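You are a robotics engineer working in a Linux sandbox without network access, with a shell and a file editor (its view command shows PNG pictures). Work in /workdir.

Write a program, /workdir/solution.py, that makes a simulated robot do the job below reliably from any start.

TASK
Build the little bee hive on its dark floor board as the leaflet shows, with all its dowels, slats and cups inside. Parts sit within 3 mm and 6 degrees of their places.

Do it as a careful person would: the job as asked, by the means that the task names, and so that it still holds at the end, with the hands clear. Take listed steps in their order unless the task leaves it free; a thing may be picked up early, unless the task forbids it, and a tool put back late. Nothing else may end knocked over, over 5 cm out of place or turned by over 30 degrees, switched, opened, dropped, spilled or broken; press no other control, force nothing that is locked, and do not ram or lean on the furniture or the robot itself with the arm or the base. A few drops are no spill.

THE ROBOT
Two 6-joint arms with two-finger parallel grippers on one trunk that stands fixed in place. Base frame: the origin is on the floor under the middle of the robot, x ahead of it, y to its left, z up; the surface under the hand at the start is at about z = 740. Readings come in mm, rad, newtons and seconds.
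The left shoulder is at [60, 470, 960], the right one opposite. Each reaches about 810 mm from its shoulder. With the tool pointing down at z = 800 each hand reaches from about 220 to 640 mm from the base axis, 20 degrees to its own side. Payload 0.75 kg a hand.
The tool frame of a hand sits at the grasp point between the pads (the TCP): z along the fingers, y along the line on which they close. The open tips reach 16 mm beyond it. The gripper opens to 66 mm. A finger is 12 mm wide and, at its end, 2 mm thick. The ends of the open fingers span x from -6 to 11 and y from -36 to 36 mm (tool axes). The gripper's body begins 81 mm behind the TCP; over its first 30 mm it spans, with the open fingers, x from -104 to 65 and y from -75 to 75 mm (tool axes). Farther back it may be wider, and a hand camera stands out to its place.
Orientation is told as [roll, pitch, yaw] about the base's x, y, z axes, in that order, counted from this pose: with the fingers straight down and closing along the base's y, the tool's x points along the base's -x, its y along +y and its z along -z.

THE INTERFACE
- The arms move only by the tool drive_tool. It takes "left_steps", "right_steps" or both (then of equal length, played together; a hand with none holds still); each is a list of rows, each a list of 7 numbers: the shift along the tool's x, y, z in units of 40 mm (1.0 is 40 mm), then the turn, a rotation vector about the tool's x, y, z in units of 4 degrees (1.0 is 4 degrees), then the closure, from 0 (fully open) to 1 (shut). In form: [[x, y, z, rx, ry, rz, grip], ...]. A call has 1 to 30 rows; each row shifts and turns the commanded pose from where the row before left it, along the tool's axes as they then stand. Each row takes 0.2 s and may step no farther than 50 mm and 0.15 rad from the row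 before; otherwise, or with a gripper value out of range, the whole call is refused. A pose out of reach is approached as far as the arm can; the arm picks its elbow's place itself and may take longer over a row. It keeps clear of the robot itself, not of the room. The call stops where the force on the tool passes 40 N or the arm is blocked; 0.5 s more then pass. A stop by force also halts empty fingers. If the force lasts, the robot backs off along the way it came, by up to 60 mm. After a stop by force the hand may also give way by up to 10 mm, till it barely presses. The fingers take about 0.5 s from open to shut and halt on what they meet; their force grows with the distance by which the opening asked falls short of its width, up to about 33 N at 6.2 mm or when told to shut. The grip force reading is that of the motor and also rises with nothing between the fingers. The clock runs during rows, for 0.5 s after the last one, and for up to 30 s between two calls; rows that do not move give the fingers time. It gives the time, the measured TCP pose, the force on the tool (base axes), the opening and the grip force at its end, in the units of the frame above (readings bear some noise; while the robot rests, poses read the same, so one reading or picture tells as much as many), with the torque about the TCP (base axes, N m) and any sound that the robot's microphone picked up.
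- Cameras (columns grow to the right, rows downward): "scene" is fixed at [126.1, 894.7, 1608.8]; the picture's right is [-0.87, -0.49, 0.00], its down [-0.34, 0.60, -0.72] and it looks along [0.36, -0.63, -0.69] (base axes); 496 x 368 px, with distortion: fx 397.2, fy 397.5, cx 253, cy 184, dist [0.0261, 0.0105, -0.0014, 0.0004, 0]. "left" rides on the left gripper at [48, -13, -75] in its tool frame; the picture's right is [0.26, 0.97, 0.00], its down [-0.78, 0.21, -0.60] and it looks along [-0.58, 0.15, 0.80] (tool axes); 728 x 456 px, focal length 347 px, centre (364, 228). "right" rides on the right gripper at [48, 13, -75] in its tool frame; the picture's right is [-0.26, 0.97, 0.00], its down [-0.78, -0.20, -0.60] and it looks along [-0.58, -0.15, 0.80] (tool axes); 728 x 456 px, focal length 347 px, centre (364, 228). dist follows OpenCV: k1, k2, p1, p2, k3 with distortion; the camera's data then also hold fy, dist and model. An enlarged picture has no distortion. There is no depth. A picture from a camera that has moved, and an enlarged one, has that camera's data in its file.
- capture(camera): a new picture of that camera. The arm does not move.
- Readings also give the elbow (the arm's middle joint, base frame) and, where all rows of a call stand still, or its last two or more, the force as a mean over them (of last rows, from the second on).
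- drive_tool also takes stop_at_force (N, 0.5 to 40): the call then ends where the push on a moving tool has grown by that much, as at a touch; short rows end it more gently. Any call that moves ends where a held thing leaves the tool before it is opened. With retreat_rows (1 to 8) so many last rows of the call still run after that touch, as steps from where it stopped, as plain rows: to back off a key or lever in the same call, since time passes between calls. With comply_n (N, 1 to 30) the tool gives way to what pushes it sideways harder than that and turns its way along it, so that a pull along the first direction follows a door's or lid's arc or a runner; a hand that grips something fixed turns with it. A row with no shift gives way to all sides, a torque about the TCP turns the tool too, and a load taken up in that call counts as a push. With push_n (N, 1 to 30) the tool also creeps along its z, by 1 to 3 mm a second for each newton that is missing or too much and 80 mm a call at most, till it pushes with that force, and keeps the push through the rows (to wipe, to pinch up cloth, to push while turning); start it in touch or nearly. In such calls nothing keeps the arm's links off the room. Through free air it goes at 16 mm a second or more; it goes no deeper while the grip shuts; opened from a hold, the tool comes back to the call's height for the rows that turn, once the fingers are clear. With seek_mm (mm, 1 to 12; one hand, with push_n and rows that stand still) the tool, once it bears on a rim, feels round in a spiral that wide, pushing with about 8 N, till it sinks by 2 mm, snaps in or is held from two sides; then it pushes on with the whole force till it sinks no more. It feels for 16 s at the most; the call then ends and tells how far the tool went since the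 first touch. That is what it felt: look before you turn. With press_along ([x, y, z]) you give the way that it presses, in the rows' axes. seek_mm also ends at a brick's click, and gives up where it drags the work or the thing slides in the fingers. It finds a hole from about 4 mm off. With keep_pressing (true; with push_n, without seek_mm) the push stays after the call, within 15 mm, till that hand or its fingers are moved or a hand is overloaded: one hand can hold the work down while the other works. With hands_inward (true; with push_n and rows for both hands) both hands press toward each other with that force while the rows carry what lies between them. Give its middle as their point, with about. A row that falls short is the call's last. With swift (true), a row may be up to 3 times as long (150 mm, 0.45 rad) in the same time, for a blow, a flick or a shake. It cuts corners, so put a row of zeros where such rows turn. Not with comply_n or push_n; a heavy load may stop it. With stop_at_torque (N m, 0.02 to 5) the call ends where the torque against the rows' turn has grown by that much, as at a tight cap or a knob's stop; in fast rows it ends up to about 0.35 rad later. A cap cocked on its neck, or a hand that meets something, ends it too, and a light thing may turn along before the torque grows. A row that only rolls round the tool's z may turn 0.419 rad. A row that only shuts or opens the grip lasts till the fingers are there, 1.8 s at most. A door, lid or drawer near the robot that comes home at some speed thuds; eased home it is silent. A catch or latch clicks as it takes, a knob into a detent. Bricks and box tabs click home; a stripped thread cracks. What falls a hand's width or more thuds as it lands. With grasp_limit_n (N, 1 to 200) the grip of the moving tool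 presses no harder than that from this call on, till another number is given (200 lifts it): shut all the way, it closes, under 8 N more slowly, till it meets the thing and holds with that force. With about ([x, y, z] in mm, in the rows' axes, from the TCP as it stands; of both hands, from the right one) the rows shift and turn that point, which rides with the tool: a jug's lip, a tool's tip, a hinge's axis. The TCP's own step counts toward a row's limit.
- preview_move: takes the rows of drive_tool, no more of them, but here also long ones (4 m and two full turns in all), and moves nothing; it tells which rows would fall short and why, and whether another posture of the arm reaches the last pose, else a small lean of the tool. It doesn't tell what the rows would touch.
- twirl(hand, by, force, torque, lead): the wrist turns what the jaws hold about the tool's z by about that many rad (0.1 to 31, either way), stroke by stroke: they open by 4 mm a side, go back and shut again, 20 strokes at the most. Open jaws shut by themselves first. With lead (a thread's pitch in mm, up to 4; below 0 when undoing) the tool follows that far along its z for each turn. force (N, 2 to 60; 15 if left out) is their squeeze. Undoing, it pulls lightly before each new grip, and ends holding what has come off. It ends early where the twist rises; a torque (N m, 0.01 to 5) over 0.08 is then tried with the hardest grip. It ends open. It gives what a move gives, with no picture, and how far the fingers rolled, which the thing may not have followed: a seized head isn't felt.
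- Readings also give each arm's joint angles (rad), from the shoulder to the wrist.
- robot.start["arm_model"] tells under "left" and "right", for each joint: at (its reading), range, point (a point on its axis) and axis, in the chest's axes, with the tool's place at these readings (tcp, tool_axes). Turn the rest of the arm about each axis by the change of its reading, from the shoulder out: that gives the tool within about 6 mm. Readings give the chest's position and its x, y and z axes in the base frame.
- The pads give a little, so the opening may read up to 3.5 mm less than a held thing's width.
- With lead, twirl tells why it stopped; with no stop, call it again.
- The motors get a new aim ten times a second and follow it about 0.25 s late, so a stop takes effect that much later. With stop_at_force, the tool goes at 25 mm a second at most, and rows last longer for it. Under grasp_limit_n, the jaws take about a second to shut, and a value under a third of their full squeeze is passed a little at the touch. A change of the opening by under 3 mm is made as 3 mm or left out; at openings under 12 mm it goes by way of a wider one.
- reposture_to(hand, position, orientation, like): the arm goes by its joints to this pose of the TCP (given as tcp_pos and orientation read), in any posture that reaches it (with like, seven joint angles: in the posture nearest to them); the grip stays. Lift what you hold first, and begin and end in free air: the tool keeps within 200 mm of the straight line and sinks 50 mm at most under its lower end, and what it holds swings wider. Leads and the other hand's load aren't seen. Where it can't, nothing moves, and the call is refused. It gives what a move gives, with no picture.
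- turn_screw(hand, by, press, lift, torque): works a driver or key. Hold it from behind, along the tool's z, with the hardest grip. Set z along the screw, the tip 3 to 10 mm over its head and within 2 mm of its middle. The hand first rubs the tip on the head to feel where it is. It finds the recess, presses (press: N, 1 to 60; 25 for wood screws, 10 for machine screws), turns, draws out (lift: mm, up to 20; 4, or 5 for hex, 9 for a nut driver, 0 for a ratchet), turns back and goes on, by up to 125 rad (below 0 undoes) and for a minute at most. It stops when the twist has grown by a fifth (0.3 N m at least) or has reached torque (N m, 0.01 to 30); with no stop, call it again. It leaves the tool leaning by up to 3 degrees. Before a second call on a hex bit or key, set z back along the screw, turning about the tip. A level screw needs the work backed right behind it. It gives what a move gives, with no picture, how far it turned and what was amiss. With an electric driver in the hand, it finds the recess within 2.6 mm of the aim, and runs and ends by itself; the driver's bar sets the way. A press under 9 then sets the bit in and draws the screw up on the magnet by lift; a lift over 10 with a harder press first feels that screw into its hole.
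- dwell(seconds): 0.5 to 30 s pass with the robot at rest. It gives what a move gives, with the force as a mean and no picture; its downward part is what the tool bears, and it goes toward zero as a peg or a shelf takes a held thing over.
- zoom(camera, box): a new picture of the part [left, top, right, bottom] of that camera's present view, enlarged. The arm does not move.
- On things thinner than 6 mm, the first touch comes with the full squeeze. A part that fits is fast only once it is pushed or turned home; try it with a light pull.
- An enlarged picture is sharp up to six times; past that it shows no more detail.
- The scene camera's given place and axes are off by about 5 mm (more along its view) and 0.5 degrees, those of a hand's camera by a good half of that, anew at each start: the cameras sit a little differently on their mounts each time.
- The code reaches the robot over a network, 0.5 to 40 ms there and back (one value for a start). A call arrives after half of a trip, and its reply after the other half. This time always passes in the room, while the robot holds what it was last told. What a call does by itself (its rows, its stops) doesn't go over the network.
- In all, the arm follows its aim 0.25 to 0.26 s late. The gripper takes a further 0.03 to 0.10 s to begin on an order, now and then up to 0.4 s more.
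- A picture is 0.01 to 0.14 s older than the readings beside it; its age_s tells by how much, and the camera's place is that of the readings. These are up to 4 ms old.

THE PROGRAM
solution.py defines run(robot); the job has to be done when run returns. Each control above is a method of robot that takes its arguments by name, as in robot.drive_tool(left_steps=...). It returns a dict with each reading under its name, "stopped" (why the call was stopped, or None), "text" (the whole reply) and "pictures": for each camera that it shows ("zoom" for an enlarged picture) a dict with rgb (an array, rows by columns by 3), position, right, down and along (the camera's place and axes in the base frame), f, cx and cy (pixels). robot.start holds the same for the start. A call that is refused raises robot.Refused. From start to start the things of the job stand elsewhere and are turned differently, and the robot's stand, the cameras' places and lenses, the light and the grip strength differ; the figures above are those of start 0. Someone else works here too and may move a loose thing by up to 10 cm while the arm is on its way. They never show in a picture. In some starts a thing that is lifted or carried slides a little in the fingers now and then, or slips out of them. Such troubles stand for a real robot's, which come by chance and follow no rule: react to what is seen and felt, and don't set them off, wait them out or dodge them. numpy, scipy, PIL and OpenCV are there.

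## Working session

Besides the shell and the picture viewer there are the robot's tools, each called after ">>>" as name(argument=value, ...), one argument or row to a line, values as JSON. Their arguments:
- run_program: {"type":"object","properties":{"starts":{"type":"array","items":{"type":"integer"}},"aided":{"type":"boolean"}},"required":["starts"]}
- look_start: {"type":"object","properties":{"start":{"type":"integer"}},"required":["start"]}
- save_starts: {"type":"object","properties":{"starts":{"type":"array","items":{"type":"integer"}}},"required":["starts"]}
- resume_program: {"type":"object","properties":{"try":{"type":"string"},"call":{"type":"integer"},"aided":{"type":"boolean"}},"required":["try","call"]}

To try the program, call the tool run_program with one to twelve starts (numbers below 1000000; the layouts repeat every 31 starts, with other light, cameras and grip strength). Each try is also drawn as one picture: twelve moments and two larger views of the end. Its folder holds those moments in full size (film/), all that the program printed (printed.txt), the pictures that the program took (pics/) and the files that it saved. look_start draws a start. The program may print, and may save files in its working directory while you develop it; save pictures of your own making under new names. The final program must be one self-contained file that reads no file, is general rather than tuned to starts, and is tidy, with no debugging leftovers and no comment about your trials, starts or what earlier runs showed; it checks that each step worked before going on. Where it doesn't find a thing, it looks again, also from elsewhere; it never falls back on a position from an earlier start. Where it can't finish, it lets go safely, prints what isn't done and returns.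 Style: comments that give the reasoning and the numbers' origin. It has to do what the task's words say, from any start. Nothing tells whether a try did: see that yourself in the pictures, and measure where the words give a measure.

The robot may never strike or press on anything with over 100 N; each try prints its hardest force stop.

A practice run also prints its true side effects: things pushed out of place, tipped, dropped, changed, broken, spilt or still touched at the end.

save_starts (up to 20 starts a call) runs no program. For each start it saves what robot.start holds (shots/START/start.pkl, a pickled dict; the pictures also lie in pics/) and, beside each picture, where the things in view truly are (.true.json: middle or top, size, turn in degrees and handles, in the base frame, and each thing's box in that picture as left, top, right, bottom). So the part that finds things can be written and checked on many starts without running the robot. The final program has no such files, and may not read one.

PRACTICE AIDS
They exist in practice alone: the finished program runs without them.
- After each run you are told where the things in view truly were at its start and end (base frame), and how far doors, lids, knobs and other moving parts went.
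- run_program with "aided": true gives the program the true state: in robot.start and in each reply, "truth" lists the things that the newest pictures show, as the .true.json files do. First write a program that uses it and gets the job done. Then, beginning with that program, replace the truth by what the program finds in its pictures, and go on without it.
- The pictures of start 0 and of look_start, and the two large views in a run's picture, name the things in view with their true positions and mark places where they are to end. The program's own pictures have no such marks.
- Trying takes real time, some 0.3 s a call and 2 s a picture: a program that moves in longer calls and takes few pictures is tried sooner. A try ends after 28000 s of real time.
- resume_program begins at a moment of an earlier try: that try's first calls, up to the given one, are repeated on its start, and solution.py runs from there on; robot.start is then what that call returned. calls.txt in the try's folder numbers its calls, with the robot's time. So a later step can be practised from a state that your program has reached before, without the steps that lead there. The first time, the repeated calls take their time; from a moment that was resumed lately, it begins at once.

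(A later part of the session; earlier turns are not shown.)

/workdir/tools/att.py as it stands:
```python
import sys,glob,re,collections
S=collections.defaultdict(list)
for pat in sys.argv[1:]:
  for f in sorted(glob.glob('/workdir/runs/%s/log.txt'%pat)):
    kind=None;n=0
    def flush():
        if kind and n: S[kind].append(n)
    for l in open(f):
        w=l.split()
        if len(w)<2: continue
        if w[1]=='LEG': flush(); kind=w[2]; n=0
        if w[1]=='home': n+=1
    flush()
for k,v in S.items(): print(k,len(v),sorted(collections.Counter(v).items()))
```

>>> run_program(
  starts=[35,41,45,46,65,78,33,34,36,38,43,44],
  aided=true,
)

```text
start 35: the program ran to its end; ended at 1337 s after 848 calls; force stops 0; side effects: none; picture: runs/033_start35/film.png
truly, at the start (base frame, mm): nest box middle [618.0, 181.0, 770.0], turned -85.0 degrees; brood box middle [560.0, 429.0, 765.0], turned 142.0 degrees; honey box middle [742.0, -234.0, 762.0], turned 6.0 degrees; hive lid middle [642.0, -491.0, 759.0], turned 154.0 degrees; hive dowel middle [356.0, 24.0, 755.0], turned 127.0 degrees; hive dowel middle [330.0, 270.0, 755.0], turned -101.0 degrees; hive dowel middle [361.0, 340.0, 755.0], turned -43.0 degrees; hive dowel middle [303.0, -25.0, 755.0], turned 118.0 degrees; hive dowel middle [504.0, 263.0, 755.0], turned 34.0 degrees; hive dowel middle [319.0, 441.0, 755.0], turned 2.0 degrees; entrance plate middle [370.0, -113.0, 765.0], turned 55.0 degrees; bamboo slat middle [419.0, -202.0, 756.0], turned -58.0 degrees; bamboo slat middle [441.0, -237.0, 756.0], turned -58.0 degrees; bamboo slat middle [463.0, -272.0, 756.0], turned -58.0 degrees; feeder cup middle [485.0, -353.0, 753.0], turned 126.0 degrees; feeder cup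 middle [307.0, -273.0, 753.0], turned -107.0 degrees
truly, at the end (base frame, mm): nest box middle [543.0, -31.0, 800.0], turned -90.0 degrees; brood box middle [549.0, -29.0, 855.0], turned -90.0 degrees; honey box middle [550.0, -29.0, 902.0], turned -91.0 degrees; hive lid middle [550.0, -30.0, 939.0], turned -91.0 degrees; entrance plate middle [457.0, -30.0, 799.0], turned -90.0 degrees; vent bung middle [551.0, -30.0, 941.0], turned -41.0 degrees
The hive is built.

start 41: the program ran to its end; ended at 1692 s after 1227 calls; force stops 0; side effects: none; picture: runs/033_start41/film.png
truly, at the start (base frame, mm): nest box middle [686.0, 355.0, 770.0], turned 87.0 degrees; brood box middle [603.0, 601.0, 765.0], turned -170.0 degrees; honey box middle [701.0, -116.0, 762.0], turned 3.0 degrees; hive lid middle [627.0, -368.0, 759.0], turned -124.0 degrees; hive dowel middle [393.0, 477.0, 755.0], turned 79.0 degrees; hive dowel middle [447.0, 525.0, 755.0], turned 70.0 degrees; hive dowel middle [547.0, 255.0, 755.0], turned 14.0 degrees; hive dowel middle [383.0, 391.0, 755.0], turned 72.0 degrees; hive dowel middle [556.0, 315.0, 755.0], turned 163.0 degrees; hive dowel middle [422.0, 112.0, 755.0], turned -137.0 degrees; entrance plate middle [532.0, 437.0, 765.0], turned -117.0 degrees; bamboo slat middle [504.0, -41.0, 756.0], turned -74.0 degrees; bamboo slat middle [515.0, -80.0, 756.0], turned -74.0 degrees; bamboo slat middle [527.0, -120.0, 756.0], turned -74.0 degrees; feeder cup middle [478.0, -239.0, 753.0], turned 98.0 degrees; feeder cup middle [404.0, -191.0, 753.0], turned -161.0 degrees
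truly, at the end (base frame, mm): nest box middle [595.0, 121.0, 800.0], turned -91.0 degrees; brood box middle [599.0, 121.0, 855.0], turned -91.0 degrees; honey box middle [599.0, 121.0, 902.0], turned -91.0 degrees; hive lid middle [627.0, -368.0, 759.0], turned -124.0 degrees; entrance plate middle [508.0, 122.0, 799.0], turned -91.0 degrees; feeder cup middle [589.0, 91.0, 902.0], turned -107.0 degrees; feeder cup middle [588.0, 147.0, 898.0], turned 114.0 degrees; vent bung middle [482.0, 468.0, 754.0], turned 160.0 degrees

start 45: the program ran to its end; ended at 1397 s after 850 calls; force stops 0; side effects: none; picture: runs/033_start45/film.png
truly, at the start (base frame, mm): nest box middle [612.0, 330.0, 770.0], turned -91.0 degrees; brood box middle [515.0, 593.0, 765.0], turned -66.0 degrees; honey box middle [676.0, -154.0, 762.0], turned -75.0 degrees; hive lid middle [552.0, -460.0, 759.0], turned -80.0 degrees; hive dowel middle [328.0, 76.0, 755.0], turned -25.0 degrees; hive dowel middle [569.0, 226.0, 755.0], turned -4.0 degrees; hive dowel middle [507.0, 215.0, 755.0], turned 64.0 degrees; hive dowel middle [315.0, 447.0, 755.0], turned 170.0 degrees; hive dowel middle [417.0, 29.0, 755.0], turned 142.0 degrees; entrance plate middle [332.0, 320.0, 765.0], turned 47.0 degrees; bamboo slat middle [490.0, -134.0, 756.0], turned -104.0 degrees; bamboo slat middle [480.0, -174.0, 756.0], turned -104.0 degrees; bamboo slat middle [470.0, -214.0, 756.0], turned -104.0 degrees; feeder cup middle [330.0, -322.0, 753.0], turned 135.0 degrees; feeder cup middle [355.0, -267.0, 753.0], turned 0.0 degrees; vent bung middle [392.0, 149.0, 754.0], turned 63.0 degrees
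truly, at the end (base frame, mm): nest box middle [544.0, 70.0, 800.0], turned -90.0 degrees; brood box middle [549.0, 70.0, 855.0], turned -90.0 degrees; honey box middle [549.0, 71.0, 902.0], turned -90.0 degrees; hive lid middle [549.0, 70.0, 939.0], turned -90.0 degrees; entrance plate middle [458.0, 70.0, 799.0], turned -90.0 degrees; vent bung middle [549.0, 70.0, 941.0], turned 8.0 degrees
The hive is built.

start 46: the program ran to its end; ended at 1101 s after 735 calls; force stops 0; side effects: none; picture: runs/033_start46/film.png
truly, at the start (base frame, mm): nest box middle [572.0, 182.0, 770.0], turned 8.0 degrees; brood box middle [607.0, 425.0, 765.0], turned 171.0 degrees; honey box middle [607.0, -310.0, 762.0], turned -9.0 degrees; hive lid middle [587.0, -525.0, 759.0], turned 93.0 degrees; hive dowel middle [353.0, 278.0, 755.0], turned 68.0 degrees; hive dowel middle [342.0, 161.0, 755.0], turned -24.0 degrees; hive dowel middle [325.0, 46.0, 755.0], turned -57.0 degrees; hive dowel middle [364.0, -75.0, 755.0], turned -106.0 degrees; hive dowel middle [320.0, 365.0, 755.0], turned 156.0 degrees; hive dowel middle [354.0, 367.0, 755.0], turned -145.0 degrees; entrance plate middle [383.0, 36.0, 765.0], turned 171.0 degrees; bamboo slat middle [407.0, -233.0, 756.0], turned -85.0 degrees; bamboo slat middle [411.0, -274.0, 756.0], turned -85.0 degrees; bamboo slat middle [415.0, -315.0, 756.0], turned -85.0 degrees; feeder cup middle [446.0, -463.0, 753.0], turned 53.0 degrees; feeder cup middle [378.0, -485.0, 753.0], turned -99.0 degrees
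truly, at the end (base frame, mm): nest box middle [543.0, -31.0, 800.0], turned -90.0 degrees; brood box middle [549.0, -30.0, 855.0], turned -90.0 degrees; honey box middle [549.0, -30.0, 902.0], turned -90.0 degrees; hive lid middle [549.0, -29.0, 939.0], turned 90.0 degrees; entrance plate middle [457.0, -31.0, 799.0], turned -90.0 degrees; vent bung middle [549.0, -30.0, 941.0], turned -26.0 degrees
The hive is built.

start 65: the program ran to its end; ended at 1319 s after 829 calls; force stops 0; side effects: none; picture: runs/033_start65/film.png
truly, at the start (base frame, mm): nest box middle [611.0, 231.0, 770.0], turned -5.0 degrees; brood box middle [569.0, 453.0, 765.0], turned 158.0 degrees; honey box middle [582.0, -189.0, 762.0], turned -94.0 degrees; hive lid middle [626.0, -421.0, 759.0], turned -67.0 degrees; hive dowel middle [327.0, 342.0, 755.0], turned -167.0 degrees; hive dowel middle [357.0, 340.0, 755.0], turned 132.0 degrees; hive dowel middle [413.0, 98.0, 755.0], turned 21.0 degrees; hive dowel middle [425.0, 424.0, 755.0], turned 41.0 degrees; hive dowel middle [336.0, 261.0, 755.0], turned 129.0 degrees; hive dowel middle [311.0, -75.0, 755.0], turned 179.0 degrees; entrance plate middle [410.0, 353.0, 765.0], turned 0.0 degrees; bamboo slat middle [408.0, -149.0, 756.0], turned -105.0 degrees; bamboo slat middle [397.0, -188.0, 756.0], turned -105.0 degrees; bamboo slat middle [386.0, -228.0, 756.0], turned -105.0 degrees; feeder cup middle [461.0, -415.0, 753.0], turned 97.0 degrees; feeder cup middle [465.0, -319.0, 753.0], turned 55.0 degrees
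truly, at the end (base frame, mm): nest box middle [544.0, 18.0, 800.0], turned -90.0 degrees; brood box middle [549.0, 18.0, 855.0], turned -90.0 degrees; honey box middle [548.0, 18.0, 902.0], turned -90.0 degrees; hive lid middle [549.0, 18.0, 939.0], turned -90.0 degrees; entrance plate middle [457.0, 19.0, 799.0], turned -90.0 degrees; vent bung middle [549.0, 17.0, 941.0], turned 105.0 degrees
The hive is built.

start 78: the program ran to its end; ended at 1156 s after 737 calls; force stops 0; side effects: none; picture: runs/033_start78/film.png
truly, at the start (base frame, mm): nest box middle [565.0, 316.0, 770.0], turned -1.0 degrees; brood box middle [579.0, 543.0, 765.0], turned 93.0 degrees; honey box middle [663.0, -145.0, 762.0], turned -8.0 degrees; hive lid middle [609.0, -380.0, 759.0], turned 126.0 degrees; hive dowel middle [315.0, 484.0, 755.0], turned 152.0 degrees; hive dowel middle [327.0, 343.0, 755.0], turned -17.0 degrees; hive dowel middle [385.0, 133.0, 755.0], turned -13.0 degrees; hive dowel middle [342.0, 256.0, 755.0], turned -38.0 degrees; hive dowel middle [489.0, -57.0, 755.0], turned 126.0 degrees; hive dowel middle [309.0, 282.0, 755.0], turned 62.0 degrees; entrance plate middle [331.0, 200.0, 765.0], turned -147.0 degrees; bamboo slat middle [379.0, -105.0, 756.0], turned -89.0 degrees; bamboo slat middle [380.0, -147.0, 756.0], turned -89.0 degrees; bamboo slat middle [380.0, -188.0, 756.0], turned -89.0 degrees; feeder cup middle [505.0, -141.0, 753.0], turned -170.0 degrees; feeder cup middle [457.0, -290.0, 753.0], turned -163.0 degrees
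truly, at the end (base frame, mm): nest box middle [545.0, 69.0, 800.0], turned -90.0 degrees; brood box middle [549.0, 70.0, 855.0], turned -90.0 degrees; honey box middle [549.0, 70.0, 902.0], turned -90.0 degrees; hive lid middle [549.0, 71.0, 939.0], turned -90.0 degrees; entrance plate middle [459.0, 69.0, 799.0], turned -90.0 degrees; vent bung middle [550.0, 70.0, 941.0], turned -132.0 degrees
The hive is built.

start 33: the program ran to its end; ended at 1524 s after 919 calls; force stops 0; side effects: none; picture: runs/033_start33/film.png
truly, at the start (base frame, mm): nest box middle [562.0, 387.0, 770.0], turned -5.0 degrees; brood box middle [520.0, 644.0, 765.0], turned 94.0 degrees; honey box middle [582.0, -92.0, 762.0], turned -102.0 degrees; hive lid middle [625.0, -333.0, 759.0], turned -80.0 degrees; hive dowel middle [367.0, 570.0, 755.0], turned -20.0 degrees; hive dowel middle [300.0, 358.0, 755.0], turned 68.0 degrees; hive dowel middle [311.0, 469.0, 755.0], turned 119.0 degrees; hive dowel middle [365.0, 38.0, 755.0], turned 133.0 degrees; hive dowel middle [310.0, 135.0, 755.0], turned 134.0 degrees; hive dowel middle [379.0, 495.0, 755.0], turned 150.0 degrees; entrance plate middle [285.0, 256.0, 765.0], turned -141.0 degrees; bamboo slat middle [347.0, -70.0, 756.0], turned -71.0 degrees; bamboo slat middle [361.0, -109.0, 756.0], turned -71.0 degrees; bamboo slat middle [375.0, -148.0, 756.0], turned -71.0 degrees; feeder cup middle [335.0, -260.0, 753.0], turned -73.0 degrees; feeder cup middle [395.0, -256.0, 753.0], turned 86.0 degrees
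truly, at the end (base frame, mm): nest box middle [494.0, 121.0, 800.0], turned -90.0 degrees; brood box middle [499.0, 121.0, 855.0], turned -90.0 degrees; honey box middle [500.0, 120.0, 902.0], turned -90.0 degrees; hive lid middle [500.0, 119.0, 939.0], turned -90.0 degrees; entrance plate middle [408.0, 121.0, 799.0], turned -90.0 degrees; vent bung middle [501.0, 119.0, 941.0], turned 150.0 degrees
The hive is built.

start 34: the program ran to its end; ended at 1187 s after 742 calls; force stops 0; side effects: none; picture: runs/033_start34/film.png
truly, at the start (base frame, mm): nest box middle [611.0, 231.0, 770.0], turned -5.0 degrees; brood box middle [569.0, 453.0, 765.0], turned 158.0 degrees; honey box middle [582.0, -189.0, 762.0], turned -94.0 degrees; hive lid middle [626.0, -421.0, 759.0], turned -67.0 degrees; hive dowel middle [327.0, 342.0, 755.0], turned -167.0 degrees; hive dowel middle [357.0, 340.0, 755.0], turned 132.0 degrees; hive dowel middle [413.0, 98.0, 755.0], turned 21.0 degrees; hive dowel middle [425.0, 424.0, 755.0], turned 41.0 degrees; hive dowel middle [336.0, 261.0, 755.0], turned 129.0 degrees; hive dowel middle [311.0, -75.0, 755.0], turned 179.0 degrees; entrance plate middle [410.0, 353.0, 765.0], turned 0.0 degrees; bamboo slat middle [408.0, -149.0, 756.0], turned -105.0 degrees; bamboo slat middle [397.0, -188.0, 756.0], turned -105.0 degrees; bamboo slat middle [386.0, -228.0, 756.0], turned -105.0 degrees; feeder cup middle [461.0, -415.0, 753.0], turned 97.0 degrees; feeder cup middle [465.0, -319.0, 753.0], turned 55.0 degrees
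truly, at the end (base frame, mm): nest box middle [543.0, 19.0, 800.0], turned -91.0 degrees; brood box middle [548.0, 19.0, 855.0], turned -90.0 degrees; honey box middle [548.0, 19.0, 902.0], turned -90.0 degrees; hive lid middle [549.0, 19.0, 939.0], turned -90.0 degrees; entrance plate middle [457.0, 21.0, 799.0], turned -91.0 degrees; vent bung middle [549.0, 19.0, 941.0], turned 100.0 degrees
The hive is built.

start 36: the program ran to its end; ended at 1097 s after 728 calls; force stops 0; side effects: none; picture: runs/033_start36/film.png
truly, at the start (base frame, mm): nest box middle [544.0, 314.0, 770.0], turned -84.0 degrees; brood box middle [482.0, 540.0, 765.0], turned 97.0 degrees; honey box middle [582.0, -154.0, 762.0], turned -63.0 degrees; hive lid middle [575.0, -394.0, 759.0], turned 41.0 degrees; hive dowel middle [296.0, 250.0, 755.0], turned -111.0 degrees; hive dowel middle [357.0, 153.0, 755.0], turned -26.0 degrees; hive dowel middle [322.0, 92.0, 755.0], turned -106.0 degrees; hive dowel middle [466.0, 200.0, 755.0], turned -75.0 degrees; hive dowel middle [288.0, 188.0, 755.0], turned -121.0 degrees; hive dowel middle [302.0, 136.0, 755.0], turned -135.0 degrees; entrance plate middle [324.0, 415.0, 765.0], turned -90.0 degrees; bamboo slat middle [357.0, -94.0, 756.0], turned -65.0 degrees; bamboo slat middle [374.0, -131.0, 756.0], turned -65.0 degrees; bamboo slat middle [392.0, -169.0, 756.0], turned -65.0 degrees; feeder cup middle [423.0, -294.0, 753.0], turned -117.0 degrees; feeder cup middle [348.0, -259.0, 753.0], turned -90.0 degrees
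truly, at the end (base frame, mm): nest box middle [495.0, 71.0, 800.0], turned -91.0 degrees; brood box middle [499.0, 71.0, 855.0], turned -90.0 degrees; honey box middle [498.0, 70.0, 902.0], turned -90.0 degrees; hive lid middle [498.0, 70.0, 939.0], turned 90.0 degrees; entrance plate middle [408.0, 72.0, 799.0], turned -91.0 degrees; vent bung middle [498.0, 70.0, 941.0], turned -145.0 degrees
The hive is built.

start 38: the program ran to its end; ended at 1298 s after 814 calls; force stops 0; side effects: none; picture: runs/033_start38/film.png
truly, at the start (base frame, mm): nest box middle [635.0, 286.0, 770.0], turned 168.0 degrees; brood box middle [519.0, 529.0, 765.0], turned -149.0 degrees; honey box middle [593.0, -166.0, 762.0], turned -6.0 degrees; hive lid middle [567.0, -438.0, 759.0], turned 68.0 degrees; hive dowel middle [351.0, 323.0, 755.0], turned 85.0 degrees; hive dowel middle [345.0, 385.0, 755.0], turned -141.0 degrees; hive dowel middle [322.0, 526.0, 755.0], turned -135.0 degrees; hive dowel middle [408.0, 152.0, 755.0], turned 142.0 degrees; hive dowel middle [391.0, 53.0, 755.0], turned -105.0 degrees; hive dowel middle [503.0, 244.0, 755.0], turned 158.0 degrees; entrance plate middle [338.0, 68.0, 765.0], turned 53.0 degrees; bamboo slat middle [405.0, -79.0, 756.0], turned -90.0 degrees; bamboo slat middle [405.0, -120.0, 756.0], turned -90.0 degrees; bamboo slat middle [405.0, -162.0, 756.0], turned -90.0 degrees; feeder cup middle [420.0, -324.0, 753.0], turned 59.0 degrees; feeder cup middle [421.0, -261.0, 753.0], turned 94.0 degrees
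truly, at the end (base frame, mm): nest box middle [543.0, 69.0, 800.0], turned -91.0 degrees; brood box middle [547.0, 69.0, 855.0], turned -90.0 degrees; honey box middle [547.0, 70.0, 902.0], turned -90.0 degrees; hive lid middle [548.0, 70.0, 939.0], turned 90.0 degrees; entrance plate middle [456.0, 70.0, 799.0], turned -91.0 degrees; vent bung middle [549.0, 69.0, 941.0], turned -40.0 degrees
The hive is built.

start 43: the program ran to its end; ended at 1346 s after 841 calls; force stops 0; side effects: none; picture: runs/033_start43/film.png
truly, at the start (base frame, mm): nest box middle [540.0, 350.0, 770.0], turned -69.0 degrees; brood box middle [573.0, 601.0, 765.0], turned -31.0 degrees; honey box middle [560.0, -92.0, 762.0], turned -91.0 degrees; hive lid middle [528.0, -316.0, 759.0], turned -131.0 degrees; hive dowel middle [345.0, 164.0, 755.0], turned 116.0 degrees; hive dowel middle [384.0, 540.0, 755.0], turned 77.0 degrees; hive dowel middle [318.0, 114.0, 755.0], turned -87.0 degrees; hive dowel middle [273.0, 416.0, 755.0], turned 162.0 degrees; hive dowel middle [341.0, 448.0, 755.0], turned 26.0 degrees; hive dowel middle [268.0, 310.0, 755.0], turned 166.0 degrees; entrance plate middle [394.0, 497.0, 765.0], turned 164.0 degrees; bamboo slat middle [352.0, -47.0, 756.0], turned -67.0 degrees; bamboo slat middle [368.0, -85.0, 756.0], turned -67.0 degrees; bamboo slat middle [384.0, -123.0, 756.0], turned -67.0 degrees; feeder cup middle [288.0, -261.0, 753.0], turned -77.0 degrees; feeder cup middle [342.0, -223.0, 753.0], turned 14.0 degrees
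truly, at the end (base frame, mm): nest box middle [493.0, 120.0, 800.0], turned -90.0 degrees; brood box middle [500.0, 121.0, 855.0], turned -90.0 degrees; honey box middle [499.0, 121.0, 902.0], turned -90.0 degrees; hive lid middle [499.0, 121.0, 939.0], turned -91.0 degrees; entrance plate middle [407.0, 121.0, 799.0], turned -90.0 degrees; vent bung middle [499.0, 121.0, 941.0], turned -54.0 degrees
The hive is built.

start 44: the program ran to its end; ended at 1135 s after 748 calls; force stops 0; side effects: none; picture: runs/033_start44/film.png
truly, at the start (base frame, mm): nest box middle [598.0, 238.0, 770.0], turned -87.0 degrees; brood box middle [498.0, 522.0, 765.0], turned 111.0 degrees; honey box middle [561.0, -207.0, 762.0], turned 77.0 degrees; hive lid middle [509.0, -464.0, 759.0], turned -135.0 degrees; hive dowel middle [342.0, 90.0, 755.0], turned 15.0 degrees; hive dowel middle [300.0, 66.0, 755.0], turned -102.0 degrees; hive dowel middle [357.0, 440.0, 755.0], turned -9.0 degrees; hive dowel middle [338.0, 395.0, 755.0], turned -101.0 degrees; hive dowel middle [358.0, -65.0, 755.0], turned 39.0 degrees; hive dowel middle [431.0, 373.0, 755.0], turned 85.0 degrees; bamboo slat middle [350.0, -130.0, 756.0], turned -94.0 degrees; bamboo slat middle [347.0, -171.0, 756.0], turned -94.0 degrees; bamboo slat middle [345.0, -213.0, 756.0], turned -94.0 degrees; feeder cup middle [283.0, -370.0, 753.0], turned 89.0 degrees; feeder cup middle [345.0, 38.0, 753.0], turned -128.0 degrees; vent bung middle [439.0, 334.0, 754.0], turned -85.0 degrees
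truly, at the end (base frame, mm): nest box middle [495.0, 19.0, 800.0], turned -90.0 degrees; brood box middle [499.0, 21.0, 855.0], turned -90.0 degrees; honey box middle [499.0, 21.0, 902.0], turned -90.0 degrees; hive lid middle [500.0, 20.0, 939.0], turned -90.0 degrees; entrance plate middle [408.0, 19.0, 799.0], turned -90.0 degrees; vent bung middle [500.0, 20.0, 941.0], turned -5.0 degrees
The hive is built.
```

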